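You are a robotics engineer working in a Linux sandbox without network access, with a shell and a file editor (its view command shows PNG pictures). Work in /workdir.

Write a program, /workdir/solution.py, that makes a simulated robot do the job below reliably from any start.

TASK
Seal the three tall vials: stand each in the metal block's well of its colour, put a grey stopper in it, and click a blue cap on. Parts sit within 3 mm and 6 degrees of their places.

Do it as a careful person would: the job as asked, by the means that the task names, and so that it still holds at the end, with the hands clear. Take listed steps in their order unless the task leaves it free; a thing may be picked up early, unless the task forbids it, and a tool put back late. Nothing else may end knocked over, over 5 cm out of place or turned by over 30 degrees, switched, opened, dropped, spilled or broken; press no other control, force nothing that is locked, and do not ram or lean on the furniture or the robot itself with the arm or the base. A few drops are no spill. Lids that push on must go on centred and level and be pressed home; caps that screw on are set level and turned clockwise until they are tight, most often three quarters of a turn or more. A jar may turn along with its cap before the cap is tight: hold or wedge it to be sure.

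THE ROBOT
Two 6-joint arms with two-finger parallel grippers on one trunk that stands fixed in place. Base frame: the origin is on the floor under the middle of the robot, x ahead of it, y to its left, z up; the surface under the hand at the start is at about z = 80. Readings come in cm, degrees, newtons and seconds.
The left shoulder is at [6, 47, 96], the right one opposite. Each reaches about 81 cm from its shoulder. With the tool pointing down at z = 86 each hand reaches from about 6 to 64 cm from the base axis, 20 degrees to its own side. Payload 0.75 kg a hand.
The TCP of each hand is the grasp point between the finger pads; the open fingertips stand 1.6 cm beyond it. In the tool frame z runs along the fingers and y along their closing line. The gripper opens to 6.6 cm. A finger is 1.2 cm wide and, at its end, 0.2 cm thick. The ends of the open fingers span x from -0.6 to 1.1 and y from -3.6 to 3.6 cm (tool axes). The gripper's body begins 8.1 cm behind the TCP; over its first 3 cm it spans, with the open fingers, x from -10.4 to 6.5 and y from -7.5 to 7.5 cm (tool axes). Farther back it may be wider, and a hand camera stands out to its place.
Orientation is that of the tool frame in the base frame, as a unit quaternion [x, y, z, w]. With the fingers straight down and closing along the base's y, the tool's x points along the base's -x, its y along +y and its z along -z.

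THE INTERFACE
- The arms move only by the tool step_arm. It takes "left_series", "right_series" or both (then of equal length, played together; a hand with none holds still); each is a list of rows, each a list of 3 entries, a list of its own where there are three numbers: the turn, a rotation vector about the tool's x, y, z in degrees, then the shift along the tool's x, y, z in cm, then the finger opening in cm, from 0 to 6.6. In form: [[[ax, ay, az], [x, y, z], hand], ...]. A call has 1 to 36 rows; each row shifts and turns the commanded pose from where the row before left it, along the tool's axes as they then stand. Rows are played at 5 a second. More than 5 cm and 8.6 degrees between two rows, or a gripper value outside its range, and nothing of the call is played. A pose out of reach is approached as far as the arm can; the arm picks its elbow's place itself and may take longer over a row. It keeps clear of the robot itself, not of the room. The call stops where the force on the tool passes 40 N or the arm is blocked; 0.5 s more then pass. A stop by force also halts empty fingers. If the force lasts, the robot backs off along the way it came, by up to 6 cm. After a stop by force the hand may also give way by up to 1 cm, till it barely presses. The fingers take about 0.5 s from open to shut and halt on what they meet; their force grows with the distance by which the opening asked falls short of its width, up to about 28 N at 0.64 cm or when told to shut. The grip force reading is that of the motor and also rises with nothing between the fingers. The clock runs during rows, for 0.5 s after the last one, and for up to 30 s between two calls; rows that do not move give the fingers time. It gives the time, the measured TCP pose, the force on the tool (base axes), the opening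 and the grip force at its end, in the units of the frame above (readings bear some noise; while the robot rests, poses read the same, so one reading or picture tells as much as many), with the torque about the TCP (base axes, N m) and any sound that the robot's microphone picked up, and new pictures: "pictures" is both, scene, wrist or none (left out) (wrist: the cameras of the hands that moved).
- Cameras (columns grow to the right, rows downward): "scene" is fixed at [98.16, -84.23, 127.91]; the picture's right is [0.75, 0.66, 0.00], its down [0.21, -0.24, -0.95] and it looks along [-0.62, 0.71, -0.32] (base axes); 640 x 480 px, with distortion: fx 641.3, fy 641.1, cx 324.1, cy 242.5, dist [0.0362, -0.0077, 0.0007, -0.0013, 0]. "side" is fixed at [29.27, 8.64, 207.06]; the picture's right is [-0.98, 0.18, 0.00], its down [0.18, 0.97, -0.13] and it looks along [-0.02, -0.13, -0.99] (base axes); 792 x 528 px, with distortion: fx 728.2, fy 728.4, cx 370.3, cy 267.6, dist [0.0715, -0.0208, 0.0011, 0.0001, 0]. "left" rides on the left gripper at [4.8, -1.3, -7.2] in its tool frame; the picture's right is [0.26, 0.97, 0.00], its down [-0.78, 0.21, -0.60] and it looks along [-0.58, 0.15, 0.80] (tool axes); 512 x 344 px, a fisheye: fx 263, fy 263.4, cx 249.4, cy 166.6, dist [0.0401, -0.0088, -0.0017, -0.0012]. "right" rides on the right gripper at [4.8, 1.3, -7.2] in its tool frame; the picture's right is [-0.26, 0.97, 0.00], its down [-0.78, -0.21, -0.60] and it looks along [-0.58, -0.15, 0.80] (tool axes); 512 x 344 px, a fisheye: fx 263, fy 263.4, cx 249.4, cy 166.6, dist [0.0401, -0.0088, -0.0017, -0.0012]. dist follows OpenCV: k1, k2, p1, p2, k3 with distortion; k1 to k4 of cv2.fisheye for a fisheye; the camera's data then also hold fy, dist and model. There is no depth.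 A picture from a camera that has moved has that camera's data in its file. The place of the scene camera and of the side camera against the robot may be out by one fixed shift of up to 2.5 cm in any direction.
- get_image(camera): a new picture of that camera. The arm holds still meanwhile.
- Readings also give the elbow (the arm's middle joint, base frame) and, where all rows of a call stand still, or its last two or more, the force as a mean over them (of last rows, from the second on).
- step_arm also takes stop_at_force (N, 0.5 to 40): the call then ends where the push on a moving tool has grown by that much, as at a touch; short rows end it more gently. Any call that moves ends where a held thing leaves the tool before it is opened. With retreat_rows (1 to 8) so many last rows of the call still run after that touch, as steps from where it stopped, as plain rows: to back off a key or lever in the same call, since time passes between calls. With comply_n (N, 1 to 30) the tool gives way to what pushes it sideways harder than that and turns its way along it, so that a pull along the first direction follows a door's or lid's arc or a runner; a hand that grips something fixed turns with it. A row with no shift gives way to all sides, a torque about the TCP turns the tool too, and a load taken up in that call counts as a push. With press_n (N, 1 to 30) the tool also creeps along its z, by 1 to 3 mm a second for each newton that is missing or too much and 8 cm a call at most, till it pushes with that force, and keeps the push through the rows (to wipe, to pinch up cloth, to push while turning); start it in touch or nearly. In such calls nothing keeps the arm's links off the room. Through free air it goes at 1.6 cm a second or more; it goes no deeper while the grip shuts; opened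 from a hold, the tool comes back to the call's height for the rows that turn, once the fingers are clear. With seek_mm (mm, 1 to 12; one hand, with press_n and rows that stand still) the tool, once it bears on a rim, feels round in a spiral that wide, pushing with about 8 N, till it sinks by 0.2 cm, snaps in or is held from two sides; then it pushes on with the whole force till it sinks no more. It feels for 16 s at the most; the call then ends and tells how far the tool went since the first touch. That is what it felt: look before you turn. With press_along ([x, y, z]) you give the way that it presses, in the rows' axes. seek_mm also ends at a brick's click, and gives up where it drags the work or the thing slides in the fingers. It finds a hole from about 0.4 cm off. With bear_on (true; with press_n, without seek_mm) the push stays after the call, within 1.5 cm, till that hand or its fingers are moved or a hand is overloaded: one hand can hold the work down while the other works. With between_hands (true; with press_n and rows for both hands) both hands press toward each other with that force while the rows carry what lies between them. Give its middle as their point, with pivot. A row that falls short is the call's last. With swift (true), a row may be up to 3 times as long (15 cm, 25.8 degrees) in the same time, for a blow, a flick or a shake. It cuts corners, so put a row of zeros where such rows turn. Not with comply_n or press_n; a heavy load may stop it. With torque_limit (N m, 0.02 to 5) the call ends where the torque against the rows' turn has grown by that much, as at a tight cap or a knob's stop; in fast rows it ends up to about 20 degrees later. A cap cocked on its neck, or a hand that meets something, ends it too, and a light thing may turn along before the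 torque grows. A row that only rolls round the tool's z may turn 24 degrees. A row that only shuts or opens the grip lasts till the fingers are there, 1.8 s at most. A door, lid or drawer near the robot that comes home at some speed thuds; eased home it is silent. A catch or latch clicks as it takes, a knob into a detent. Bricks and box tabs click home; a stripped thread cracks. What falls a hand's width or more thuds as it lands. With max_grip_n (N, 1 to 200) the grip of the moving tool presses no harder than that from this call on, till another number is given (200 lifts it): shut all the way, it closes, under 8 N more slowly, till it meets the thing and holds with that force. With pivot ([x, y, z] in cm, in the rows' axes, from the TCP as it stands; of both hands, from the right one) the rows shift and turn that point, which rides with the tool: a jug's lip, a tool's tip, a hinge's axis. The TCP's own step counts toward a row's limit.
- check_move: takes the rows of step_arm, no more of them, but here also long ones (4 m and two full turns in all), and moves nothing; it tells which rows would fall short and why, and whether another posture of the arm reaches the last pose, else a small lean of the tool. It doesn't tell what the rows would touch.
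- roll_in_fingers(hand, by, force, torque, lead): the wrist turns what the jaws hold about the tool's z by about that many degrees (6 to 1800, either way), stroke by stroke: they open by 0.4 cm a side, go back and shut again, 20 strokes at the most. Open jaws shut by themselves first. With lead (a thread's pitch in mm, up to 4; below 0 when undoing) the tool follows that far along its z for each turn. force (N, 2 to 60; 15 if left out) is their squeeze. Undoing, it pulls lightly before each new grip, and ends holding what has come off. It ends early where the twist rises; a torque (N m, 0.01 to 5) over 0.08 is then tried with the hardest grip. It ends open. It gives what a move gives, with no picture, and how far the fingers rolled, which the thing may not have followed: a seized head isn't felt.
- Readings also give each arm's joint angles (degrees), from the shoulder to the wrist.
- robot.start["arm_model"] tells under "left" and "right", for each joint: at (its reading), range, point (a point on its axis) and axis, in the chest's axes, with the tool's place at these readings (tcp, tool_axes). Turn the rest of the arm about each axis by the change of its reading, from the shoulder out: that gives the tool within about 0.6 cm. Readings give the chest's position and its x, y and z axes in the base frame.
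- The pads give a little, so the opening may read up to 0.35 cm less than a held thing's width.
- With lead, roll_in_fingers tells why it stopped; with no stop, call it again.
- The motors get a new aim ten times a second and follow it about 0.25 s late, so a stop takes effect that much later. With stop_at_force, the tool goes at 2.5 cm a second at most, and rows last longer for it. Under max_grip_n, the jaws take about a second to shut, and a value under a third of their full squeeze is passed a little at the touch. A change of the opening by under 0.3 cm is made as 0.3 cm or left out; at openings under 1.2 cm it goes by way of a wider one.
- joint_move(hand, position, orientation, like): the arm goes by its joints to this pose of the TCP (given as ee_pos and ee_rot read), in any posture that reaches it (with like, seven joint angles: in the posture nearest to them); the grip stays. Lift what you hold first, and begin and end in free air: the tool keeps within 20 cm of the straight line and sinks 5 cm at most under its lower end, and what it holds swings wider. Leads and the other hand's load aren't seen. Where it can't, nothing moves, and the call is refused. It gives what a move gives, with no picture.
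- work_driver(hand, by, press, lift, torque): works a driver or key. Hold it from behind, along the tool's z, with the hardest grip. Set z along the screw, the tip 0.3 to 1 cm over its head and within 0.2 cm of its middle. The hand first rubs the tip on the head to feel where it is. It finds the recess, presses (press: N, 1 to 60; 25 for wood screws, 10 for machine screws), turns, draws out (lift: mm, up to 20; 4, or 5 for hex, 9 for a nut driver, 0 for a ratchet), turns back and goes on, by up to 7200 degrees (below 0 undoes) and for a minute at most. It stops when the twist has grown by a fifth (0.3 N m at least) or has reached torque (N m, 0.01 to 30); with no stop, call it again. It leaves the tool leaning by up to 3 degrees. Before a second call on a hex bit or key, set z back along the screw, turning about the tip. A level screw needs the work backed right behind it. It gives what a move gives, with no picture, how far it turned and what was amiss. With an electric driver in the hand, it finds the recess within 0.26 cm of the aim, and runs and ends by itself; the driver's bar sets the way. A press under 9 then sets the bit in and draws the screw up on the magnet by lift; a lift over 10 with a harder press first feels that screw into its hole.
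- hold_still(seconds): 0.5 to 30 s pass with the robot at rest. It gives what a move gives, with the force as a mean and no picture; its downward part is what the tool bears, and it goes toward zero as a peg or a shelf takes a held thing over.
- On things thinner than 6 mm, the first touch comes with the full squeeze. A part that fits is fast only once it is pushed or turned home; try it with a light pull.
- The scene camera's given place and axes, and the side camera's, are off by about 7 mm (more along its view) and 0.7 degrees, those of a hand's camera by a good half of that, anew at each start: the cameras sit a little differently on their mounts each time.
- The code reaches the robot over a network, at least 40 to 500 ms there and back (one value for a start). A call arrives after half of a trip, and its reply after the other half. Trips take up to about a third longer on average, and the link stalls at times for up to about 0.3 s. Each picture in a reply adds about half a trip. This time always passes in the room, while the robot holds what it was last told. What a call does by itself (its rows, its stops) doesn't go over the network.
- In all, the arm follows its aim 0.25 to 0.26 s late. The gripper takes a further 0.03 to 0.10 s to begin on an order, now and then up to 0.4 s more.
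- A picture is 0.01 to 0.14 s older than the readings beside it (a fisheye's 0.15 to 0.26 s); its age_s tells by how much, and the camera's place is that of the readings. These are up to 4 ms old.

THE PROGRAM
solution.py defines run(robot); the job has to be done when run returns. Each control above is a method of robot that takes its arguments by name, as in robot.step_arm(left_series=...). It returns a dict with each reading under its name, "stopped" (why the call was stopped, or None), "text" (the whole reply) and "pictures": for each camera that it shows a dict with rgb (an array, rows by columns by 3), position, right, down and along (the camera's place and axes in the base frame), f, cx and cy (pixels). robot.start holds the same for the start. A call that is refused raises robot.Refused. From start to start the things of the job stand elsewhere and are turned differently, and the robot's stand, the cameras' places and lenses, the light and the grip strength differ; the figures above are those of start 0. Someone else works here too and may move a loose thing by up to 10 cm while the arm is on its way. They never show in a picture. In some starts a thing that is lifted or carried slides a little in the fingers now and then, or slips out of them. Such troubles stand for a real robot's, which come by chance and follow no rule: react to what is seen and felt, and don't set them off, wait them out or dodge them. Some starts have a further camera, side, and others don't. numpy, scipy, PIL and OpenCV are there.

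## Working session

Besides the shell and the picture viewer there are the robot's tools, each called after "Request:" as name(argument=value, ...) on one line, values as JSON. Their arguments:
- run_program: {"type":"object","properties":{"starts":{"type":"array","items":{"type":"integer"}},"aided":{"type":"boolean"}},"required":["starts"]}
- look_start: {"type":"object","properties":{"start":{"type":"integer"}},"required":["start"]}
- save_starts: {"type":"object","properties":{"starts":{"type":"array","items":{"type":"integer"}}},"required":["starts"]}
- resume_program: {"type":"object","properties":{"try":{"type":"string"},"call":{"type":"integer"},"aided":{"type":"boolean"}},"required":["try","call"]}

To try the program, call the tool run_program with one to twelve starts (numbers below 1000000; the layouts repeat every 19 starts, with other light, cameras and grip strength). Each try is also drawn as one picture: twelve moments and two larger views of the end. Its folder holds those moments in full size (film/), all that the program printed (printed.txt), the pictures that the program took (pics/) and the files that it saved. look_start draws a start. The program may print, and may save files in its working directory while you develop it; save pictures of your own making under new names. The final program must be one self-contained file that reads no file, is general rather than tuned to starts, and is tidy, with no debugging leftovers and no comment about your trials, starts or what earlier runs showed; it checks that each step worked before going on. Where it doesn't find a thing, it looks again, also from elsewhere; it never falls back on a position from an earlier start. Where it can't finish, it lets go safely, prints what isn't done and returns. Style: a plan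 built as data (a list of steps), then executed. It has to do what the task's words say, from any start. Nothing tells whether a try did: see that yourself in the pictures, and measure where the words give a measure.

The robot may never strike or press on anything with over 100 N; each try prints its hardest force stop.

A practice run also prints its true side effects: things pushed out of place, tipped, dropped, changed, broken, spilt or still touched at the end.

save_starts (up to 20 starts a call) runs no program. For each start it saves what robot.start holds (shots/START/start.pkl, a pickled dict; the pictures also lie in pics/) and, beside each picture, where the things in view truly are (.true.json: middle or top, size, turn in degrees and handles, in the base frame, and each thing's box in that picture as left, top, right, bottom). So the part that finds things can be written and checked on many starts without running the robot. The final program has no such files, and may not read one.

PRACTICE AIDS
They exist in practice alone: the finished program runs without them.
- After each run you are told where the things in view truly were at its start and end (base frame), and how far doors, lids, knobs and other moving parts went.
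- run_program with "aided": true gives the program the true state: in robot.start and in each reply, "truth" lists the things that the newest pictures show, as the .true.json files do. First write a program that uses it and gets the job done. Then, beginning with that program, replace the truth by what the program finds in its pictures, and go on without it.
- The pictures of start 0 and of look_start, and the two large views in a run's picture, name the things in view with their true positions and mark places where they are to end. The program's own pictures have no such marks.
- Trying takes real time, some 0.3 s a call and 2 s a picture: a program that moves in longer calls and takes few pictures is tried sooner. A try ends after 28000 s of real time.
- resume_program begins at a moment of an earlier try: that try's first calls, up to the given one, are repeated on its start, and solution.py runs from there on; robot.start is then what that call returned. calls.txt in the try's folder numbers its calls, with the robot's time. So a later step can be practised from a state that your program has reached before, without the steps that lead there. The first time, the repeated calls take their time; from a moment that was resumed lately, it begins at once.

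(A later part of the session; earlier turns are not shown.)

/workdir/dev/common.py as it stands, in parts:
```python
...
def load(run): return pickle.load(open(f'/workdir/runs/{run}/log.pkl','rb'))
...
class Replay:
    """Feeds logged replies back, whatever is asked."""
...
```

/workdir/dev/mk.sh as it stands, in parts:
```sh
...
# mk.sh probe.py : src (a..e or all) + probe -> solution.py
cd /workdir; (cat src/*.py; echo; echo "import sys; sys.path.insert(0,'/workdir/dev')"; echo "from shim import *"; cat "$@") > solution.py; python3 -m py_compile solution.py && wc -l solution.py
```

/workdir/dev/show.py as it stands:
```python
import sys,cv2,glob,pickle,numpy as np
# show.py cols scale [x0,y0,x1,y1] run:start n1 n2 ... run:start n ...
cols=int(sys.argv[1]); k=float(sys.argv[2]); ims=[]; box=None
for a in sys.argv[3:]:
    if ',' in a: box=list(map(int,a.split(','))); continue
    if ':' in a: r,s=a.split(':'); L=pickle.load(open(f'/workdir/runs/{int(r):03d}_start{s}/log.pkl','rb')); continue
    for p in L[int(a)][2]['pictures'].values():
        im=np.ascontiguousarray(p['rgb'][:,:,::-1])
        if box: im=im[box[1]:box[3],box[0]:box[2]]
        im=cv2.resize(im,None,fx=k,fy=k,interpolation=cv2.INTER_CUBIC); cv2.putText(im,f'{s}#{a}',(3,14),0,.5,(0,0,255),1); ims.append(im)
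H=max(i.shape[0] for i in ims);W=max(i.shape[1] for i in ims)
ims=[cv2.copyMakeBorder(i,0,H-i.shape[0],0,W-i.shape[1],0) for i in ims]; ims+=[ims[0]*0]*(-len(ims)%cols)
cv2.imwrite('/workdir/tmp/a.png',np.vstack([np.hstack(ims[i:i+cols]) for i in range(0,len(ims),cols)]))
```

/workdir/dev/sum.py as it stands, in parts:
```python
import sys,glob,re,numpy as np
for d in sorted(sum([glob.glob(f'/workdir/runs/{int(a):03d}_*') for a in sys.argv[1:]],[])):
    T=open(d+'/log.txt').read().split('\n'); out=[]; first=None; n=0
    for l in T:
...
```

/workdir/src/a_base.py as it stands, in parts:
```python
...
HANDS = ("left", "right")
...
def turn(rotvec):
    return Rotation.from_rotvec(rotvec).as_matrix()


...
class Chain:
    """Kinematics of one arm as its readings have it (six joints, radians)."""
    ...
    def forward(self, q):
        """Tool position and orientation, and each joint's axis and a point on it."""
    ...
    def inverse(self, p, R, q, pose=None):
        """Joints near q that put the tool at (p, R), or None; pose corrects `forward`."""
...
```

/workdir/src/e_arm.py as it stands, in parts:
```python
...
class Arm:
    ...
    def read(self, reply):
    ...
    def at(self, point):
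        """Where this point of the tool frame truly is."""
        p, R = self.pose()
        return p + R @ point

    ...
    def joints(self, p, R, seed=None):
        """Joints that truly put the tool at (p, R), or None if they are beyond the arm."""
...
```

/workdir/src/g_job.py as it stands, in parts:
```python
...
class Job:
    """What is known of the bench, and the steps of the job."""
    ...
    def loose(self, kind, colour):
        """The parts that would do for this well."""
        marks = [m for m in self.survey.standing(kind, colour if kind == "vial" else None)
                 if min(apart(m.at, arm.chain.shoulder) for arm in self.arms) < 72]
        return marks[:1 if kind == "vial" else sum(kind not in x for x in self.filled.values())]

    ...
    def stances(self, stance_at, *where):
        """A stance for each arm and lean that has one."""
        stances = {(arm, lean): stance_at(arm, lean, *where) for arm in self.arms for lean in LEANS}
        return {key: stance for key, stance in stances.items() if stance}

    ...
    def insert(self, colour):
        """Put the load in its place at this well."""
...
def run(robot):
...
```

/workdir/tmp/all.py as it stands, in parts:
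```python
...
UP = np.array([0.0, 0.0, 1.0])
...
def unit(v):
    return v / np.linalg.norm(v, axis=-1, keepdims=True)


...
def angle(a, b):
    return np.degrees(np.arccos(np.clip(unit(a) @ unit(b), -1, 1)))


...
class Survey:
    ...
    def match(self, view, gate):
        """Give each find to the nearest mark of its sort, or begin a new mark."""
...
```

```bash
cd /workdir && cat > dev/joints.py <<'E'
# reconstruct commanded and measured joints of all logged calls
import sys,glob,pickle,numpy as np,os
exec(open('/workdir/src/a_base.py').read())
np.set_printoptions(suppress=True,precision=2,linewidth=220)
def table(d):
    c=d+'/joints.pkl'
    if os.path.exists(c): return pickle.load(open(c,'rb'))
    L=pickle.load(open(d+'/log.pkl','rb')); S=L[0][2]; out={}
    for h in HANDS:
        ch=Chain(S['arm_model'][h],np.array(S['chest position']))
        def rd(r):
            p=np.array(r[h+'_ee_pos']);R=Rotation.from_quat(r[h+'_ee_rot']).as_matrix()
            q0=np.radians(r[h+'_joint angles'])[Chain.USED]; q=ch.inverse(p,R,q0); return q0 if q is None else q
        q=rd(S); p,R=ch.forward(q)[:2]; rows=[]
        for n,(name,kw,r) in enumerate(L):
            if h+'_series' not in kw: continue
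            for a,s,w in kw[h+'_series']:
                p=p+R@np.array(s); R=R@turn(np.radians(a))
            q=rd(r); qc=ch.inverse(p,R,q)
            if qc is None: qc=q
            here,_,axes,points=ch.forward(q)
            J=np.vstack([np.cross(axes,here-points).T/100,axes.T])
            tau=J.T@np.r_[r[h+'_contact_force'],r[h+'_moment']]
            rows.append(dict(n=n,q=q,qc=qc,tau=tau,t=r['clock'],rows=len(kw[h+'_series']),w=r[h+'_width'],g=r[h+'_grip_force'],p=here,R=_,axes=axes,points=points,F=np.array(r[h+'_contact_force'])))
        out[h]=rows
    pickle.dump(out,open(c,'wb')); return out
if __name__=='__main__':
    T=table(glob.glob(f'/workdir/runs/{int(sys.argv[1]):03d}_start{sys.argv[2]}')[0])[sys.argv[3]]
    for a,b in zip(T,T[1:]):
        if int(sys.argv[4])<=b['n']<=int(sys.argv[5]):
            print(b['n'],b['rows'],'dc',np.degrees(b['qc']-a['qc']),'dq',np.degrees(b['q']-a['q']),'lead',np.degrees(b['qc']-b['q']),'tau',b['tau'])
E
python3 dev/joints.py 17 8 left 342 366; python3 dev/joints.py 17 12 left 181 200
```

```text
342 1 dc [-0.    1.41 -2.56  0.    1.15 -0.  ] dq [ 0.    1.09 -1.79  0.    0.7  -0.09] lead [-0.49 -0.92  0.89  0.92 -0.64 -0.2 ] tau [-0.52  1.43  3.65  0.01  2.97  0.11]
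343 8 dc [ -0.24   3.64  11.58  -0.27 -15.16   1.48] dq [ -0.5    3.03  11.7   -0.01 -15.32   0.79] lead [-0.23 -0.31  0.77  0.66 -0.48  0.49] tau [ 0.21 -1.16 -0.49  0.03  0.16 -0.11]
344 2 dc [-0.  0. -0.  0.  0. -0.] dq [-0.01  0.01  0.05 -0.   -0.07 -0.  ] lead [-0.21 -0.32  0.72  0.66 -0.41  0.49] tau [ 0.12 -1.42 -0.88 -0.03 -0.07 -0.06]
345 3 dc [ 0.54  0.74  2.09 -0.1  -2.75  0.88] dq [ 0.03  0.65  2.   -0.17 -2.68  0.98] lead [ 0.3  -0.23  0.81  0.73 -0.48  0.39] tau [-0.13 -2.13 -1.45 -0.13 -0.28 -0.08]
346 2 dc [-0.  0. -0.  0.  0. -0.] dq [ 0.02 -0.01  0.09 -0.   -0.07  0.03] lead [ 0.28 -0.21  0.72  0.74 -0.41  0.37] tau [-0.18 -1.13 -0.74 -0.09 -0.1  -0.05]
347 2 dc [ 0.35  1.01 -0.94 -0.   -0.02  0.36] dq [ 0.19  0.7  -0.31 -0.12  0.27  0.23] lead [ 0.45  0.09  0.09  0.85 -0.71  0.5 ] tau [-0.5  -0.98  2.69  0.08  2.79 -0.12]
348 2 dc [ 0.2   0.61 -1.38  0.03  0.79  0.1 ] dq [ 0.13  0.61 -1.16 -0.07  0.64  0.23] lead [ 0.52  0.09 -0.13  0.95 -0.57  0.37] tau [-0.88 -0.22  3.28 -0.09  3.03 -0.12]
349 2 dc [ 0.1   0.19 -0.58  0.02  0.4   0.05] dq [ 0.05  0.26 -0.5   0.01  0.24  0.02] lead [ 0.57  0.02 -0.21  0.95 -0.41  0.4 ] tau [-0.78  0.14  3.41 -0.07  3.   -0.12]
350 3 dc [ 0.  0. -0. -0.  0.  0.] dq [ 0.35  0.22 -0.41  0.2   0.08  0.11] lead [ 0.22 -0.2   0.2   0.75 -0.49  0.29] tau [-0.16  0.19  3.11  0.02  2.69 -0.08]
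351 2 dc [ 0.  0.  0. -0. -0.  0.] dq [ 0.    0.02 -0.04  0.    0.02  0.  ] lead [ 0.22 -0.22  0.24  0.75 -0.51  0.29] tau [-0.37  0.34  2.9  -0.03  2.44 -0.09]
352 6 dc [ 0.44 -1.94 -5.5   0.22  7.45 -0.43] dq [ 0.34 -0.03 -5.2  -0.05  6.86  0.01] lead [ 0.32 -2.13 -0.06  1.02  0.07 -0.16] tau [-0.31  2.49  1.11 -0.01 -0.24  0.07]
353 7 dc [ -0.54  -2.03 -13.24   0.09  15.12  -2.23] dq [ -0.04  -2.56 -12.47   0.11  14.89  -2.12] lead [-0.19 -1.6  -0.83  1.    0.3  -0.26] tau [-0.03  2.21  0.9   0.05 -0.36  0.11]
354 12 dc [-32.67 -26.57  49.13  -0.02 -22.55 -16.18] dq [-32.32 -26.87  47.58   0.35 -21.95 -15.71] lead [-0.53 -1.3   0.72  0.63 -0.29 -0.73] tau [ 0.49 -0.26 -2.95  0.02 -1.97  0.08]
355 2 dc [ 0.  0. -0. -0.  0.  0.] dq [ 0.02 -0.09  0.17 -0.   -0.09 -0.07] lead [-0.55 -1.21  0.54  0.63 -0.2  -0.66] tau [ 0.23 -0.04 -2.94 -0.05 -2.08  0.1 ]
356 2 dc [ 6.16  6.14 -9.67  0.02  3.52  6.15] dq [ 6.09  5.1  -9.18  0.27  3.55  5.48] lead [-0.49 -0.17  0.06  0.37 -0.24  0.01] tau [-0.27  0.81  2.98 -0.    1.86 -0.12]
357 3 dc [-0.39  0.52  2.42 -0.09 -2.96 -0.05] dq [-0.17  0.18  1.8  -0.24 -2.88  0.43] lead [-0.7   0.16  0.67  0.52 -0.32 -0.46] tau [ 0.64 -1.48 -1.16  0.17 -0.12 -0.02]
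358 2 dc [-0.  0. -0.  0. -0. -0.] dq [-0.02  0.07 -0.08  0.04  0.11 -0.04] lead [-0.68  0.09  0.75  0.49 -0.43 -0.42] tau [ 0.38 -1.28 -0.93  0.18 -0.04  0.03]
359 2 dc [-0.06  0.55  1.05 -0.06 -1.59  0.13] dq [-0.24  0.35  1.16 -0.06 -1.52 -0.05] lead [-0.5   0.29  0.64  0.48 -0.5  -0.25] tau [ 0.54 -1.46 -1.24  0.21 -0.2  -0.  ]
360 2 dc [ 0.  0. -0.  0.  0. -0.] dq [-0.02  0.09  0.06 -0.01 -0.15  0.  ] lead [-0.49  0.2   0.59  0.49 -0.36 -0.25] tau [ 0.04 -1.02 -0.79  0.03 -0.06  0.08]
361 2 dc [ 0.55  0.53 -1.    0.02  0.53  0.49] dq [ 0.17  0.45 -0.08 -0.14  0.43  0.42] lead [-0.1   0.28 -0.33  0.65 -0.26 -0.17] tau [-0.35  1.21  3.16  0.05  1.75 -0.09]
362 2 dc [ 0.15  0.22 -0.64  0.02  0.43  0.1 ] dq [ 0.1   0.45 -0.7   0.01  0.26  0.07] lead [-0.05  0.06 -0.27  0.66 -0.08 -0.14] tau [ 0.02  0.9   3.09  0.19  1.87 -0.07]
363 2 dc [ 0.06 -0.1  -0.39  0.02  0.49  0.  ] dq [ 0.14  0.06 -0.76  0.03  0.71  0.05] lead [-0.13 -0.1   0.1   0.65 -0.3  -0.19] tau [-0.82  0.9   2.92 -0.17  1.77 -0.07]
364 2 dc [-0.52 -0.48  0.7  -0.01 -0.27 -0.49] dq [-0.02 -0.03  0.3  -0.01 -0.28  0.02] lead [-0.63 -0.55  0.49  0.65 -0.29 -0.69] tau [ 0.55 -1.34 -2.54  0.18 -1.26  0.09]
365 2 dc [-0.09  0.26  0.69 -0.04 -0.96  0.02] dq [-0.14 -0.01  0.54  0.13 -0.84 -0.11] lead [-0.58 -0.29  0.64  0.48 -0.41 -0.56] tau [ 0.51 -0.47 -1.23  0.25 -0.65  0.1 ]
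366 2 dc [-0.06  0.09  0.69 -0.03 -0.78  0.04] dq [-0.05  0.03  0.64 -0.06 -0.79 -0.05] lead [-0.59 -0.22  0.68  0.51 -0.41 -0.48] tau [-0.14 -1.26 -1.48 -0.02 -0.48  0.09]
181 2 dc [ 0.11 -0.35  1.25  0.05 -0.9  -0.09] dq [ 0.04 -0.01  1.12 -0.05 -0.75 -0.07] lead [ 0.23 -0.73  1.67  0.25 -1.19 -0.59] tau [-0.45 -1.72 -2.21  0.06 -1.36  0.05]
182 2 dc [-0.  0. -0. -0.  0.  0.] dq [ 0.02 -0.02  0.07 -0.   -0.06  0.01] lead [ 0.21 -0.71  1.6   0.26 -1.14 -0.6 ] tau [-0.16 -1.14 -1.93  0.17 -1.32  0.08]
183 2 dc [ 0.08 -0.01  0.53  0.02 -0.52 -0.03] dq [-0.04  0.03  0.12  0.14 -0.39 -0.04] lead [ 0.33 -0.75  2.01  0.14 -1.27 -0.59] tau [-0.34 -2.03 -1.77  0.05 -0.75  0.07]
184 2 dc [ 0.07 -0.28  0.31 -0.02 -0.04  0.07] dq [ 0.21 -0.02  0.35 -0.15 -0.11  0.12] lead [ 0.19 -1.01  1.97  0.27 -1.2  -0.64] tau [-0.54 -1.33 -2.26 -0.02 -1.59  0.01]
185 2 dc [-0.5  -0.33  0.04  0.14  0.38 -0.47] dq [-0.05 -0.04  0.39  0.21 -0.08 -0.4 ] lead [-0.26 -1.29  1.62  0.2  -0.74 -0.71] tau [ 0.05 -0.77 -1.92  0.18 -1.57  0.09]
186 2 dc [-0.11  0.65 -0.67  0.04  0.04 -0.11] dq [ 0.    0.08 -0.17  0.02  0.21 -0.14] lead [-0.37 -0.72  1.12  0.21 -0.92 -0.68] tau [0.72 1.03 2.03 0.03 1.49 0.05]
187 2 dc [-0.12  0.4  -0.56  0.03  0.18 -0.1 ] dq [-0.03  0.03 -0.15 -0.    0.13 -0.  ] lead [-0.47 -0.34  0.71  0.24 -0.86 -0.78] tau [ 1.06  1.56  3.98 -0.02  3.2   0.03]
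188 2 dc [-0.1   0.32 -0.27  0.04 -0.03 -0.12] dq [-0.04  0.44 -0.55  0.    0.12 -0.02] lead [-0.53 -0.46  0.99  0.28 -1.01 -0.88] tau [ 0.56  1.75  4.23 -0.18  3.35  0.06]
189 2 dc [-0.08 -0.1  -0.81 -0.06  0.91  0.13] dq [-0.06 -0.04 -0.09  0.02  0.61 -0.08] lead [-0.55 -0.52  0.27  0.19 -0.71 -0.67] tau [ 1.01  2.41  3.59 -0.03  2.4   0.03]
190 2 dc [-0.02  1.02 -0.37  0.07 -0.63 -0.18] dq [-0.1   0.84 -0.96  0.02 -0.09 -0.1 ] lead [-0.48 -0.35  0.87  0.25 -1.25 -0.75] tau [1.94 1.66 4.06 0.29 3.42 0.11]
191 2 dc [ 0.5  -0.63  0.79 -0.15 -0.26  0.5 ] dq [-0.    0.02  0.02 -0.01 -0.29  0.06] lead [ 0.03 -1.    1.63  0.1  -1.22 -0.31] tau [-0.7  -1.84 -2.9   0.02 -2.02 -0.09]
192 2 dc [ 0.09 -0.58  1.    0.01 -0.42  0.  ] dq [ 0.   -0.41  1.02  0.04 -0.84 -0.07] lead [ 0.12 -1.17  1.61  0.07 -0.81 -0.24] tau [-0.7  -3.14 -5.07  0.13 -3.53 -0.06]
193 2 dc [ 0.1  -0.23  0.47 -0.01 -0.26  0.05] dq [ 0.02 -0.26  0.52  0.01 -0.37 -0.04] lead [ 0.19 -1.13  1.56  0.04 -0.71 -0.14] tau [-1.28 -2.98 -4.85 -0.07 -3.37 -0.13]
194 2 dc [ 0.09 -0.01  0.45  0.01 -0.44 -0.01] dq [ 0.02 -0.38  0.78 -0.   -0.75  0.07] lead [ 0.26 -0.77  1.23  0.06 -0.4  -0.22] tau [-0.71 -3.79 -5.16  0.13 -3.26 -0.08]
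195 2 dc [ 0.09 -0.34  0.77  0.01 -0.44 -0.  ] dq [ 0.02 -0.19  0.37  0.01 -0.18 -0.02] lead [ 0.33 -0.91  1.63  0.06 -0.66 -0.2 ] tau [-1.27 -3.42 -5.04 -0.01 -3.34 -0.05]
196 2 dc [ 0.08 -0.03  0.4   0.01 -0.38  0.  ] dq [ 0.04 -0.27  0.58  0.01 -0.53 -0.05] lead [ 0.37 -0.67  1.46  0.06 -0.51 -0.15] tau [-1.49 -3.97 -5.2  -0.06 -3.25 -0.09]
197 2 dc [ 0.06 -0.01  0.56  0.04 -0.54 -0.07] dq [-0.01 -0.14  0.35  0.14 -0.45 -0.03] lead [ 0.44 -0.54  1.66 -0.04 -0.6  -0.19] tau [-0.57 -3.69 -4.84  0.15 -2.97 -0.08]
198 3 dc [-0.  0. -0. -0.  0.  0.] dq [ 0.18 -0.1   0.36  0.01  0.19 -0.08] lead [ 0.25 -0.44  1.3  -0.05 -0.8  -0.11] tau [-0.63 -1.7  -1.72  0.03 -0.92  0.04]
199 3 dc [ 0.2  -0.38 -3.02 -0.4   3.28  1.  ] dq [ 0.24  0.13 -2.43 -0.56  3.34  1.12] lead [ 0.22 -0.95  0.72  0.11 -0.86 -0.23] tau [ 0.07  2.22  3.09 -0.19  1.98  0.  ]
200 2 dc [-0.66  0.5  -1.47  0.14  1.08 -0.49] dq [-0.08  0.13 -1.37  0.22  1.14 -0.22] lead [-0.36 -0.58  0.62  0.03 -0.92 -0.5 ] tau [ 0.31  1.86  3.32 -0.14  2.4   0.06]
```

```bash
cd /workdir && cat > dev/loaderr.py <<'E'
import sys,glob,re,numpy as np
sys.path.insert(0,'/workdir/dev')
from joints import *
def vec(s): return np.array(s.replace(',',' ').split(),float)
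E={}
for d in sorted(sum([glob.glob(f'/workdir/runs/{int(a):03d}_*') for a in sys.argv[1:]],[])):
    T=table(d); st={}
    for h in HANDS:
        ch=Chain(pickle.load(open(d+'/log.pkl','rb'))[0][2]['arm_model'][h],np.array([0,0,96.]))
        for r in T[h]: st[r['n']]=ch.forward(r['q'])[1]
    last=None;fix=None
    for l in open(d+'/log.txt'):
        m=re.match(r'#(\d+)',l)
        if m: n=int(m.group(1))
        if l.startswith('== '): mode=l.split()[1]; last=None
        if l.startswith('  load') and 'array' in l and mode=='insert':
            v=re.findall(r'\[([^\]]*)\]',l); last=(l.split()[1],vec(v[0]),vec(v[1]),vec(v[4]),st[n],int(l.strip()[:-1].split(',')[-1]))
        if l.startswith('  fix ring') and 'array' in l: fix=vec(re.findall(r'\[([^\]]*)\]',l)[2])
        if l.startswith('  settled') and last:
            k,p,s,e,R,tilt=last; e=e-fix; e2=e+R@(s-p); B=np.column_stack([np.cross(R[:,1],UP),R[:,1],UP])
            E.setdefault(k,[]).append(np.r_[e@B,e2@B,tilt,angle(R[:,2],-UP)]); last=None
for k,e in E.items():
    e=np.array(e); print(k,len(e),'point mean',e[:,:3].mean(0),'sd',e[:,:3].std(0),'| seen mean',e[:,3:6].mean(0),'sd',e[:,3:6].std(0),'max',abs(e[:,3:6]-e[:,3:6].mean(0)).max(0),'tilt',np.bincount(e[:,6].astype(int)))
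    if k=='vial': print(e[np.argsort(e[:,7])][::2])
E
python3 dev/loaderr.py 14 15 17
```

```text
vial 37 point mean [ 0.04  0.   -0.06] sd [0.08 0.08 0.06] | seen mean [-0.18 -0.02  0.21] sd [0.1  0.09 0.08] max [0.24 0.25 0.22] tilt [16 18  3]
[[-0.04  0.05 -0.04 -0.27 -0.03  0.34  1.    1.69]
 [-0.03  0.03 -0.03 -0.1  -0.02  0.17  0.    1.9 ]
 [-0.05  0.06 -0.14 -0.19  0.03  0.16  0.    3.49]
 [-0.06  0.13 -0.07 -0.17  0.1   0.11  0.    4.83]
 [ 0.    0.02 -0.1  -0.07 -0.01  0.15  1.    6.73]
 [ 0.06 -0.01 -0.13 -0.04 -0.05  0.19  1.    6.82]
 [ 0.11 -0.04 -0.08 -0.06 -0.09  0.23  0.    8.05]
 [ 0.03 -0.19 -0.11 -0.25 -0.12  0.27  0.   11.99]
 [ 0.04 -0.02  0.02 -0.22 -0.08  0.31  1.   13.24]
 [-0.09  0.1  -0.12 -0.27  0.06  0.17  0.   14.98]
 [-0.03  0.06 -0.09 -0.27  0.01  0.23  0.   15.09]
 [-0.   -0.09 -0.15 -0.13 -0.09  0.    2.   15.79]
 [ 0.14  0.09 -0.1  -0.15  0.19  0.29  0.   17.64]
 [ 0.05  0.14 -0.11 -0.15  0.09  0.2   0.   20.41]
 [-0.1   0.09 -0.06 -0.22  0.11  0.21  1.   20.87]
 [ 0.09 -0.05 -0.03 -0.23 -0.08  0.25  0.   22.7 ]
 [ 0.05  0.04 -0.05 -0.36  0.08  0.31  0.   25.01]
 [ 0.2  -0.14 -0.06 -0.26 -0.26  0.09  1.   40.22]
 [ 0.16 -0.04  0.02 -0.26  0.05  0.12  1.   47.65]]
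stopper 34 point mean [-0.05  0.01 -0.11] sd [0.08 0.06 0.08] | seen mean [ 0.    0.01 -0.1 ] sd [0.07 0.07 0.06] max [0.22 0.15 0.18] tilt [ 9 22  3]
cap 29 point mean [ 0.06 -0.01 -0.12] sd [0.12 0.06 0.07] | seen mean [ 0.03 -0.01 -0.06] sd [0.08 0.06 0.05] max [0.2  0.13 0.11] tilt [16 10  0  1  1  0  0  0  1]
```

```bash
cd /workdir && grep -v '^#' runs/017_start7/log.txt | grep -v '^  load\|^  fix\|settled\|lowered\|overlook' | cut -c1-170; awk '/^#147 /,/^#162 /' runs/017_start4/log.txt | cut -c1-190
```

```text
  mark cap blue [29.95  2.44] 10 3.0
  mark cap blue [ 43.51 -13.21] 16 4
  mark cap blue [ 41.3  -22.16] 12 4
  mark large hole dark [31.37 30.9 ] 8 4
  mark large hole dark [31.43 25.39] 8 4
  mark large hole dark [31.5  19.89] 8 4
  mark large hole dark [86.15 30.98] 1 1.0
  mark large hole dark [76.92 34.33] 1 1.0
  mark large hole dark [85.87 22.09] 1 1.0
  mark large hole dark [85.41 24.2 ] 1 1.0
  mark ring green [42.77  5.65] 16 4
  mark ring red [43.04 11.15] 14 4
  mark ring yellow [42.5   0.16] 18 4
  mark small hole dark [ 35.35 -12.56] 11 4
  mark small hole dark [35.28 -7.06] 10 4
  mark small hole dark [ 35.4  -18.07] 10 4
  mark stopper grey [23.84 -3.49] 9 4
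  mark stopper grey [26.26 17.63] 5 4
  mark stopper grey [36.02  4.76] 11 4
  mark stopper grey [86.35 35.11] 1 1.0
  mark stopper grey [86.47 28.92] 1 1.0
  mark stopper grey [89.7 25.5] 1 1.0
  mark stopper grey [87.69 11.08] 1 1.0
  mark stopper grey [75.22 32.81] 1 1.0
  mark stopper grey [89.75 19.59] 1 1.0
  mark stopper grey [84.09 17.31] 1 1.0
  mark stopper grey [83.62 20.84] 1 1.0
  mark vial yellow [40.56 18.88] 11 4
  mark vial green [34.91 10.4 ] 14 4
  mark vial red [29.88  9.77] 10 4
  misfit 0.5111805018596745 wells {'red': array([43.04, 11.15, 82.8 ]), 'green': array([42.77,  5.66, 82.8 ]), 'yellow': array([42.5 ,  0.16, 82.8 ])}
  err [-0.23  0.2   0.42 -1.31  1.08 -1.04 -0.01 -0.17  0.04  0.02  0.08 -0.11 -0.11] [ 0.06  0.06  0.04  0.01  0.02 -0.03] [ 5.31 -1.5  -7.5 ]
  err [ 0.22  0.22 -0.35  1.09 -1.25 -2.02 -0.03 -0.01 -0.05 -0.15  0.08  0.15  0.07] [-0.02  0.13 -0.01 -0.01 -0.02 -0.12] [ 5.05  1.68 -7.34]
=== bring vial yellow
== take vial yellow [40.56 18.88 84.7 ] left lean 18 twist 0 cost 0.4
== insert yellow
= let_go at [42.52  0.16 85.58]
=== bring vial green
== take vial green [34.91 10.4  84.7 ] left lean 0 twist 30 cost 0.3
== insert green
= let_go at [42.81  5.68 85.83]
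=== bring vial red
== take vial red [29.88  9.77 84.7 ] left lean 0 twist 0 cost 0.0
== insert red
= let_go at [43.   11.21 85.68]
=== bring stopper yellow
== take stopper grey [36.02  4.76 81.17] left lean 18 twist 45 cost 0.6
== insert yellow
= let_go at [42.49  0.24 89.08]
=== bring stopper green
== take stopper grey [26.26 17.63 81.17] left lean 10 twist 54 cost 0.8
== insert green
= let_go at [42.72  5.7  89.12]
=== bring stopper red
!!! TROUBLE there is no room to bring a stopper to the red well
=== bring stopper red
!!! TROUBLE there is no room to bring a stopper to the red well
=== bring stopper red
!!! TROUBLE there is no room to bring a stopper to the red well
=== bring stopper red
!!! TROUBLE there is no room to bring a stopper to the red well
=== bring stopper red
!!! TROUBLE there is no room to bring a stopper to the red well
#147 step r 8  [44.61, -15.54, 97.11] F [8.8, 7.7, 0.6] w 2.11 33.0 t 252.2   
#148 step r 2 P [44.54, -15.53, 97.09] F [5.9, 5.1, -0.5] w 2.11 32.5 t 253.2   
  load vial [ 0.53 -0.    1.07] seen [0.55 0.02 0.77] at [ 43.92 -16.15  95.62] axis [0.01 0.01 1.  ] w 2.11 at-true (array([-0.78, -0.05,  0.07]), 1)
  fix ring [45.58 -9.33 82.86] fit-fix [-0.05 -0.08  0.17] 1.00 1.00 0.12 fix-true (array([-0.54, -0.14,  0.06]), 0)
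#149 step r 3  [45.81, -9.18, 97.63] F [-8.3, -8.7, -3.0] w 2.11 33.1 t 254.7   
#150 step r 7  [46.25, -8.56, 90.47] F [1.8, 0.4, 3.4] w 2.11 33.0 t 256.6   
#151 step r 2 P [46.24, -8.55, 90.44] F [2.1, 0.6, 3.8] w 2.11 33.5 t 257.6   
  load vial [ 0.53 -0.    1.07] seen [0.55 0.02 0.77] at [45.75 -9.24 88.92] axis [-0.01 -0.    1.  ] w 2.11 at-true (array([-0.75, -0.14,  0.07]), 1)
  fix ring [45.54 -9.31 82.89] fit-fix [-0.03 -0.    0.07] 0.62 1.00 0.07 fix-true (array([-0.57, -0.12,  0.09]), 0)
#152 step r 2  [46.07, -8.5, 89.7] F [2.0, 0.2, 3.4] w 2.11 33.2 t 258.7   
#153 step r 2 P [46.03, -8.49, 89.62] F [1.5, -0.4, 3.5] w 2.11 32.5 t 259.7   
  load vial [ 0.53 -0.    1.07] seen [0.55 0.02 0.77] at [45.54 -9.17 88.1 ] axis [-0.01 -0.    1.  ] w 2.11 at-true (array([-0.76, -0.07,  0.05]), 1)
  fix ring [45.53 -9.31 82.91] fit-fix [-0.02  0.    0.05] 0.72 1.00 0.08 fix-true (array([-0.58, -0.11,  0.11]), 0)
#154 step r 2  [45.91, -8.62, 89.41] F [2.6, 3.4, 1.8] w 2.11 32.7 t 260.8   
#155 step r 2  [45.84, -8.66, 89.23] F [-8.4, -6.7, 0.2] w 2.11 32.8 t 261.8   
#156 step r 2  [45.96, -8.62, 89.29] F [-9.6, -7.8, -0.2] w 2.11 32.8 t 262.8   
#157 step r 2  [46.06, -8.53, 89.46] F [-8.4, -7.7, -0.4] w 2.11 32.9 t 263.8   
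  settled [ 0.02  0.07 -0.01]
#158 step r 2  [46.16, -8.51, 89.27] F [2.5, 2.8, 2.1] w 2.11 33.0 t 264.7   
#159 step r 2  [46.11, -8.6, 88.97] F [3.0, 3.2, 2.9] w 2.11 33.1 t 265.7   
#160 step r 2  [46.1, -8.61, 88.93] F [4.1, 3.5, 7.9] w 2.11 33.3 t 266.7   
  lowered [0.11 0.04 2.25] 7.9
!!! TROUBLE the vial doesn't go in
#161 step r 6  [45.9, -8.81, 91.55] F [0.9, -0.1, -5.4] w 2.11 32.9 t 268.5   
#162 step r 6  [46.27, -8.38, 97.68] F [0.5, -0.7, -4.5] w 2.11 33.6 t 270.2   
```

```bash
cd /workdir && cat dev/common.py | head -60; awk '/^#272 /,/^#292 /' runs/017_start9/log.txt | cut -c1-190
```

```text
import sys, glob, pickle, os
def source(upto='z'):
    return ''.join(open(f).read() for f in sorted(glob.glob('/workdir/src/*.py')) if os.path.basename(f)[0]<=upto)
exec(compile(source(),'/workdir/tmp/all.py','exec')); open('/workdir/tmp/all.py','w').write(source())
np.set_printoptions(suppress=True,precision=2,linewidth=200)
def load(run): return pickle.load(open(f'/workdir/runs/{run}/log.pkl','rb'))
def draw(pic,fits,k=3,crop=None):
    im=cv2.resize(np.clip(pic.rgb,0,255).astype(np.uint8)[:,:,::-1],None,fx=k,fy=k,interpolation=cv2.INTER_CUBIC).copy()
    for f in fits:
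        p,n=pic.outline(f.kind,f.centre,f.axis); uv=(pic.project(f.centre+p)+.5)*k-.5
        for u in uv: cv2.circle(im,(int(round(u[0])),int(round(u[1]))),1,(255,0,255),-1)
        u=uv.min(0); cv2.putText(im,f'{f.kind[:2]}{f.support:.2f}/{f.agreement:.2f}',(int(u[0]),int(u[1])-3),0,.4,(0,90,255),1)
    return im
def sheet(ims,cols,name='/workdir/tmp/a.png'):
    H=max(i.shape[0] for i in ims);W=max(i.shape[1] for i in ims)
    ims=[cv2.copyMakeBorder(i,0,H-i.shape[0],0,W-i.shape[1],0) for i in ims]
    ims+=[ims[0]*0]*(-len(ims)%cols)
    cv2.imwrite(name,np.vstack([np.hstack(ims[i:i+cols]) for i in range(0,len(ims),cols)]))
class Replay:
    """Feeds logged replies back, whatever is asked."""
    class Refused(Exception): pass
    class End(BaseException): pass
    def __init__(s,run,upto=None): s.L=load(run)[:upto]; s.start=s.L[0][2]; s.n=0
    def __getattr__(s,name):
        def call(**kw):
            s.n+=1
            if s.n>=len(s.L): raise Replay.End()
            assert s.L[s.n][0]==name,(s.n,name,s.L[s.n][0])
            return s.L[s.n][2]
        return call
def views(run,S=None,upto=None):
    """Arms and the views of all picture calls of a run."""
    L=load(run)[:upto]; S=S or Survey()
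    class Rb: start=L[0][2]
    A={h:Arm(Rb,h,S) for h in HANDS}; done=set()
    def gen():
        for n,(name,kw,r) in enumerate(L):
            for h in HANDS:
                if n and h+'_series' in kw and h in r.get('pictures',{}):
                    a=A[h]; a.play=lambda *x,**k:a.read(r)
                    if h not in done:
                        if a.find_fingers(): done.add(h)
                        continue
                    yield n,a,a.look()
    return L,S,A,gen()
#272 step l 2 P [36.77, 10.01, 92.47] F [-0.2, 0.8, -4.6] w 3.42 0.1 t 464.7   
#273 step l 2  [36.75, 10.09, 93.47] F [-1.4, -0.6, -5.1] w 3.42 0.0 t 466.1   
=== bring cap yellow
== take cap blue [ 29.5  -15.79  80.71] right lean 10 twist -0 cost 0.1
= overlook right lean 10 twist -0 cost 0.1
#274 step l 16  [20.13, 49.99, 104.06] F [4.0, -0.4, 3.5] w 3.42 0.0 t 472.2   
#275 step r 17  [28.66, -18.57, 93.35] F [-3.7, -6.9, -0.1] w 4.14 0.0 t 476.4   
#276 step r 2 P [28.7, -18.53, 93.35] F [-3.4, -6.3, 0.2] w 4.14 0.1 t 477.5   
  fix cap [ 29.54 -15.75  80.69] fit-fix [ 0.03  0.03 -0.09] 0.94 0.94 0.23 fix-true (array([-0.36,  0.45, -0.01]), 0)
#277 step r 1  [30.06, -16.71, 93.35] F [-5.0, -5.7, -1.4] w 4.14 0.1 t 478.9   
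#278 step r 8  [30.59, -16.01, 84.31] F [2.0, 1.1, 3.0] w 4.14 0.0 t 481.3   
#279 step r 2 P [30.56, -16.05, 84.23] F [2.3, 0.2, 4.3] w 4.14 0.1 t 482.4   
!!! TROUBLE the cap is no longer there
#280 step r 6  [30.32, -16.21, 87.35] F [0.1, -0.3, -4.5] w 4.14 0.1 t 484.5   
#281 step r 5  [30.51, -15.92, 93.06] F [-0.8, 0.5, -4.4] w 4.14 0.1 t 486.3   
=== bring cap yellow
== take cap blue [28.94  1.55 80.71] right lean 10 twist -42 cost 0.6
= overlook right lean 10 twist -42 cost 0.6
#282 step r 6  [28.16, -0.13, 93.28] F [-3.7, -11.9, -2.9] w 4.14 0.1 t 489.9   
#283 step r 2 P [28.2, -0.09, 93.32] F [-5.0, -11.5, -1.5] w 4.14 0.0 t 491.0   
  fix cap [28.98  1.54 80.68] fit-fix [ 0.05  0.01 -0.12] 0.94 0.94 0.21 fix-true (array([-0.72,  0.44, -0.02]), 0)
#284 step r 1  [29.87, 0.83, 93.37] F [-5.9, -11.6, -1.4] w 4.14 0.1 t 492.5   
#285 step r 8  [30.21, 1.2, 84.3] F [0.5, 2.2, 4.1] w 4.14 0.1 t 494.8   
#286 step r 2 P [30.24, 1.2, 84.23] F [-0.1, 2.5, 2.5] w 4.14 0.1 t 496.0   
  fix cap [28.98  1.56 80.71] fit-fix [-0.01  0.01  0.02] 0.98 0.98 0.16 fix-true (array([-0.72,  0.46,  0.01]), 0)
#287 step r 3  [30.18, 0.94, 82.56] F [0.5, 1.7, 3.6] w 4.14 0.0 t 497.5   
#288 step r 2 P [30.15, 0.92, 82.48] F [1.9, 1.4, 3.9] w 4.14 0.0 t 498.7   
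  fix cap [28.98  1.57 80.72] fit-fix [-0.    0.    0.01] 0.91 0.91 0.21 fix-true (array([-0.72,  0.47,  0.02]), 0)
#289 step r 2  [30.03, 0.89, 81.87] F [-5.3, -14.9, 6.3] w 4.07 0.0 t 500.0   
  lowered [ 0.06 -0.25 -0.18] 6.3
#290 step r 2  [30.03, 0.96, 81.84] F [-3.5, -12.4, 4.2] w 4.1 0.1 t 501.2   
#291 step r 2  [29.68, 1.29, 81.91] F [-4.6, -11.0, 1.7] w 4.14 0.0 t 502.3   
#292 step r 2  [29.67, 1.3, 82.02] F [-5.5, -9.7, -0.5] w 4.14 0.0 t 503.5   
```

```bash
cd /workdir && cat > tmp/r7.py <<'E'
exec(open('/workdir/dev/common.py').read())
import time
R=Replay('017_start7'); jobs=[]
_i=Job.__init__
def ini(s,r): _i(s,r); jobs.append(s)
Job.__init__=ini
try: run(R)
except Replay.End: pass
j=jobs[0]
for m in j.survey.marks:
    if m.belief>0 and m.at[0]<65: print(m.kind,m.colour,m.at,len(m.rays),m.belief,m.gone)
print([m.at for m in j.loose('stopper','red')])
print({(k[0].hand,k[1]):round(s.cost,1) for k,s in j.stances(j.stance_at_well,'stopper','red').items()})
E
python3 tmp/r7.py; python3 dev/show.py 3 1 17:9 276 279 286
```

```text
there is no room to bring a stopper to the red well
there is no room to bring a stopper to the red well
there is no room to bring a stopper to the red well
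there is no room to bring a stopper to the red well
there is no room to bring a stopper to the red well
not done: stopper red
large hole dark [31.37 30.9  81.6 ] 11 4 False
vial yellow [40.56 18.88 84.7 ] 12 4 True
cap blue [29.95  2.44 80.71] 14 4 False
stopper grey [23.84 -3.49 81.17] 14 4 False
large hole dark [31.43 25.39 81.6 ] 12 4 False
large hole dark [31.5  19.89 81.6 ] 12 4 False
stopper grey [26.26 17.63 81.17] 8 4 True
ring green [42.77  5.65 82.8 ] 23 4 False
ring red [43.04 11.15 82.8 ] 18 4 False
ring yellow [42.5   0.16 82.8 ] 20 4 False
cap blue [ 43.51 -13.21  80.71] 18 4 False
vial green [34.91 10.4  84.7 ] 16 4 True
vial red [29.88  9.77 84.7 ] 13 4 True
stopper grey [36.02  4.76 81.17] 16 4 True
cap blue [ 41.3  -22.16  80.71] 12 4 False
small hole dark [ 35.35 -12.56  80.8 ] 14 4 False
small hole dark [35.28 -7.06 80.8 ] 15 4 False
small hole dark [ 35.4  -18.07  80.8 ] 12 4 False
small hole dark [24.48 -2.91 80.8 ] 1 1.0 False
[array([23.84, -3.49, 81.17])]
{('left', 0): 0.0, ('left', 10): np.float64(0.1), ('left', 18): 0.4, ('left', 25): 0.8, ('left', 30): np.float64(1.2), ('left', 35): np.float64(1.6), ('left', 40): np.float64(2.0), ('left', 45): np.float64(2.6), ('right', 40): np.float64(3.5), ('right', 45): np.float64(4.1)}
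```

View /workdir/tmp/a.png

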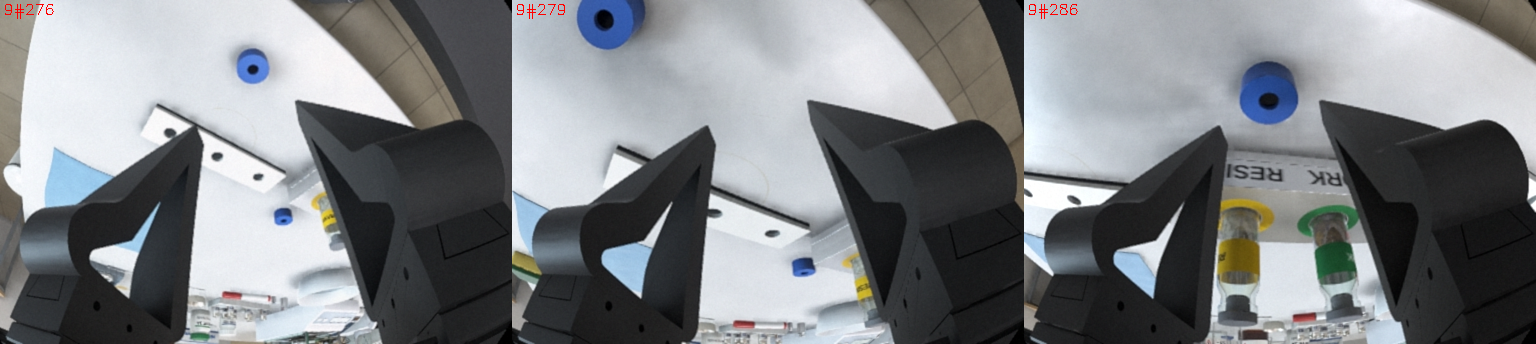

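```bash
cd /workdir && rm -f runs/*/joints.pkl && python3 - <<'E'
import re
s=open('dev/joints.py').read()
s=s.replace("""            for a,s,w in kw[h+'_series']:
                p=p+R@np.array(s); R=R@turn(np.radians(a))
            q=rd(r); qc=ch.inverse(p,R,q)
            if qc is None: qc=q
""","""            path=[]
            for a,s,w in kw[h+'_series']:
                p=p+R@np.array(s); R=R@turn(np.radians(a))
                x=ch.inverse(p,R,q); q=q if x is None else x; path.append(q)
            q=rd(r); qc=path[-1]
""").replace("rows.append(dict(n=n,","rows.append(dict(path=np.array(path),tw=np.cross(axes,points[4]-points)@np.array(r[h+'_contact_force'])/100,n=n,")
open('dev/joints.py','w').write(s)
E
cat > tmp/play.py <<'E'
import sys; sys.path.insert(0,'/workdir/dev')
from joints import *
from multiprocessing import Pool
D=sorted(sum([glob.glob(f'/workdir/runs/{a:03d}_*') for a in (14,15,16,17)],[]))
with Pool(6) as P: TT=P.map(table,D)
pickle.dump((D,TT),open('/workdir/tmp/tt.pkl','wb'))
# lead against friction torque and gravity
def wt(p, axes, points):
    links = [((points[1] + points[2]) / 2, 1.0, 1), ((points[2] + points[4]) / 2, 0.8, 3),((points[4] + p) / 2, 0.8, 4)]
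    return np.array([sum(axes[j] @ np.cross(at - points[j], -UP * mass / 10) for at, mass, last in links if j <= last) for j in range(0, 5)])
for d,T in list(zip(D,TT))[-8:]:
    r=[x for x in T['left'] if x['p'][2]>92]
    out=[]
    for j in range(3):
        A=np.array([[1,x['tw'][j],wt(x['p'],x['axes'],x['points'])[j]] for x in r]); y=np.degrees([x['qc'][j]-x['q'][j] for x in r])
        c=np.linalg.lstsq(A,y,rcond=None)[0]; out.append(f'{c} sd {np.std(y-A@c):.2f} of {y.std():.2f}')
    print(d[-8:],len(r),*out)
E
nproc; time python3 tmp/play.py
```

```text
2
7_start1 81 [ 0.07 -0.2   0.  ] sd 0.24 of 0.25 [ 0.63 -0.4  -0.15] sd 0.29 of 0.70 [-11.82  -0.43   3.3 ] sd 0.58 of 0.77
_start11 105 [-0.16 -0.4   0.  ] sd 0.23 of 0.26 [ 0.86 -0.42 -0.2 ] sd 0.38 of 0.86 [-6.06 -0.36  1.84] sd 0.77 of 0.89
_start12 76 [ 0.04 -0.25  0.  ] sd 0.34 of 0.35 [ 0.73 -0.44 -0.16] sd 0.38 of 0.89 [-8.65 -0.51  2.48] sd 0.69 of 0.87
7_start4 36 [-0.09 -0.1   0.  ] sd 1.10 of 1.10 [ 2.18 -0.5  -0.42] sd 2.24 of 2.57 [27.91  0.53 -8.26] sd 5.57 of 5.73
7_start5 69 [ 0.09 -0.41  0.  ] sd 0.51 of 0.53 [ 0.59 -0.43 -0.1 ] sd 0.41 of 0.67 [-4.81 -0.47  1.27] sd 0.59 of 0.75
7_start7 75 [-0.02 -0.14  0.  ] sd 0.37 of 0.38 [ 0.5  -0.42 -0.06] sd 0.25 of 0.63 [ 1.87 -0.45 -0.57] sd 0.38 of 0.58
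7_start8 108 [-0.12 -0.54  0.  ] sd 0.37 of 0.40 [ 0.61 -0.41 -0.15] sd 0.33 of 0.71 [-0.16 -0.41  0.1 ] sd 0.61 of 0.71
7_start9 86 [ 0.21 -0.36  0.  ] sd 0.45 of 0.46 [ 0.57 -0.42 -0.07] sd 0.22 of 0.68 [-0.86 -0.37  0.15] sd 0.33 of 0.54
real	0m10.315s
user	0m17.519s
sys	0m1.190s
```

```bash
cd /workdir && cat > tmp/play2.py <<'E'
import sys; sys.path.insert(0,'/workdir/dev')
from joints import *
D,TT=pickle.load(open('/workdir/tmp/tt.pkl','rb'))
def ev(P,mode,thr=.2,g=.3):
    E=[];J=[]
    for T in TT:
        for h in HANDS:
            s=np.zeros(6); r=T[h]
            for a,b in zip(r,r[1:]):
                path=np.degrees(np.vstack([a['qc'],b['path']])); dc=path[-1]-path[0]; dq=np.degrees(b['q']-a['q'])
                sim=s.copy()
                for d in np.diff(path,axis=0): sim=np.clip(sim+d,-P,P)
                pred=dc-(sim-s)
                if b['rows']<=3 and .05<abs(dc).max()<4 and b['F'][2]<4.2 and b['p'][2]>82.6 and abs(b['w']-a['w'])<.1:
                    e=dq-pred; J.append(e); x=np.radians(e)@np.cross(b['axes'],b['p']-b['points'])
                    rad=unit((b['p']-b['points'][1])*[1,1,0]); E.append([x@rad,x@np.cross(UP,rad),x[2]])
                inc=np.clip(s+dc-dq,-P,P)
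                if mode=='inc': s=inc
                elif mode=='sim': s=sim
                elif mode=='mix': s=np.where(np.abs(path-path[0]).max(0)>thr,sim,inc)
                elif mode=='tau':
                    s=np.where(np.abs(path-path[0]).max(0)>thr,sim,inc)
                    s[:3]=np.clip(s[:3]+g*(-.42*(b['tw'][:3]-[0,.4,0])-s[:3]),-P[:3],P[:3])
    E=np.abs(E);J=np.abs(J)
    return len(E),np.percentile(E,[70,95],axis=0).ravel(),np.sqrt((J.clip(0,.6)**2).mean(0))
P0=np.array([0.25, 0.65, 0.4, 0.18, 0.2, 0.22])
print('inc',*ev(P0,'inc'));print('sim',*ev(P0,'sim'))
for t in (.5,1.5,3): print('mix',t,*ev(P0,'mix',t))
for k in (.6,.8,1.25): print('sim x',k,*ev(P0*k,'sim'))
print('tau',*ev(P0,'tau',1.5))
E
time python3 tmp/play2.py
```

```text
inc 1510 [0.1  0.07 0.22 0.29 0.18 0.57] [0.1  0.2  0.31 0.12 0.23 0.17]
sim 1510 [0.08 0.06 0.13 0.21 0.17 0.36] [0.09 0.15 0.27 0.12 0.21 0.15]
mix 0.5 1510 [0.09 0.07 0.15 0.25 0.22 0.44] [0.1  0.17 0.28 0.12 0.21 0.16]
mix 1.5 1510 [0.09 0.08 0.17 0.26 0.23 0.48] [0.11 0.17 0.29 0.12 0.21 0.17]
mix 3 1510 [0.09 0.08 0.18 0.26 0.23 0.5 ] [0.11 0.17 0.3  0.12 0.21 0.17]
sim x 0.6 1510 [0.1  0.12 0.18 0.31 0.27 0.52] [0.14 0.17 0.31 0.12 0.21 0.18]
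sim x 0.8 1510 [0.09 0.09 0.15 0.26 0.2  0.42] [0.1  0.16 0.29 0.12 0.21 0.16]
sim x 1.25 1510 [0.07 0.05 0.12 0.18 0.18 0.34] [0.09 0.15 0.26 0.12 0.22 0.14]
tau 1510 [0.09 0.09 0.13 0.23 0.22 0.37] [0.11 0.14 0.28 0.12 0.21 0.17]
real	0m2.667s
user	0m2.773s
sys	0m0.081s
```

```bash
cd /workdir && cat > tmp/play3.py <<'E'
import sys; sys.path.insert(0,'/workdir/dev')
from joints import *
D,TT=pickle.load(open('/workdir/tmp/tt.pkl','rb'))
S=[]
for d,T in zip(D,TT):
    for h in HANDS:
        r=T[h]; seq=[]
        for a,b in zip(r,r[1:]):
            path=np.degrees(np.vstack([a['qc'],b['path']])); dc=path[-1]-path[0]; dq=np.degrees(b['q']-a['q'])
            ok=b['rows']<=3 and .05<abs(dc).max()<4 and b['F'][2]<4.2 and b['p'][2]>82.6 and abs(b['w']-a['w'])<.1
            seq.append((np.diff(path,axis=0),dc,dq,ok,np.linalg.norm(b['points'][4]-b['points'][1])))
        S.append(seq)
def ev(P,leak=0):
    J=[];X=[]
    for i,seq in enumerate(S):
        s=np.zeros(6)
        for steps,dc,dq,ok,st in seq:
            sim=s
            for d in steps: sim=np.clip(sim+d*(1-leak),-P,P)
            if ok: J.append(dq-(dc-(sim-s))); X.append(np.r_[s/P,sim/P,dc,st,i])
            s=sim
    return np.array(J),np.array(X)
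for p in (.1,.2,.3,.4,.5,.6,.7,.8,.9,1.,1.1): print(p,np.sqrt((ev(np.full(6,p))[0].clip(-.5,.5)**2).mean(0)).round(3)*100)
P=np.array([.33,.8,.55,.2,.25,.3]); J,X=ev(P)
for j in range(6):
    cont=(abs(X[:,j])>.99)&(X[:,j]==X[:,6+j]); stuck=abs(X[:,6+j])<.99; rev=~cont&~stuck
    print(j,*[f'{n} {m.sum()} mean {(J[m,j]*np.sign(X[m,12+j])).mean():.2f} mad {np.median(abs(J[m,j]))*1.48:.2f} p95 {np.percentile(abs(J[m,j]),95):.2f} |' for n,m in (('cont',cont),('stuck',stuck),('rev',rev))])
for lo,hi in ((0,45),(45,52),(52,56),(56,62)):
    m=(X[:,18]>lo)&(X[:,18]<hi); print(lo,m.sum(),np.percentile(abs(J[m]),90,axis=0))
E
time python3 tmp/play3.py
```

```text
0.1 [18.  22.7 30.9 11.2 20.  19.6]
0.2 [10.2 19.8 29.5 11.8 20.5 14.6]
0.3 [ 8.5 17.8 27.3 12.3 22.9 13.7]
0.4 [ 9.5 16.3 25.3 12.6 25.2 14.6]
0.5 [10.1 15.3 24.7 13.  26.6 15.7]
0.6 [10.5 14.8 25.6 13.2 27.4 16.3]
0.7 [10.6 14.6 27.3 13.5 27.9 16.7]
0.8 [10.7 14.5 28.6 13.8 28.3 17. ]
0.9 [10.7 14.4 29.6 13.9 28.5 17.3]
1.0 [10.7 14.4 30.2 14.  28.6 17.5]
1.1 [10.7 14.2 30.5 14.1 28.6 17.6]
0 cont 382 mean -0.02 mad 0.07 p95 0.20 | stuck 848 mean 0.02 mad 0.04 p95 0.12 | rev 280 mean -0.02 mad 0.10 p95 0.31 |
1 cont 490 mean -0.01 mad 0.15 p95 0.41 | stuck 761 mean 0.00 mad 0.07 p95 0.18 | rev 259 mean -0.06 mad 0.16 p95 0.46 |
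2 cont 792 mean -0.00 mad 0.24 p95 0.54 | stuck 129 mean 0.07 mad 0.15 p95 0.42 | rev 589 mean -0.03 mad 0.29 p95 0.77 |
3 cont 275 mean 0.13 mad 0.09 p95 0.31 | stuck 996 mean 0.01 mad 0.08 p95 0.19 | rev 239 mean 0.03 mad 0.11 p95 0.39 |
4 cont 784 mean -0.00 mad 0.18 p95 0.39 | stuck 124 mean 0.10 mad 0.20 p95 0.39 | rev 602 mean 0.07 mad 0.25 p95 0.55 |
5 cont 439 mean 0.10 mad 0.11 p95 0.30 | stuck 649 mean 0.01 mad 0.09 p95 0.22 | rev 422 mean -0.00 mad 0.13 p95 0.34 |
0 182 [0.19 0.23 0.31 0.23 0.3  0.33]
45 328 [0.13 0.2  0.32 0.17 0.29 0.23]
52 535 [0.13 0.21 0.45 0.14 0.37 0.17]
56 465 [0.11 0.26 0.61 0.19 0.47 0.2 ]
real	0m2.083s
user	0m2.109s
sys	0m0.104s
```

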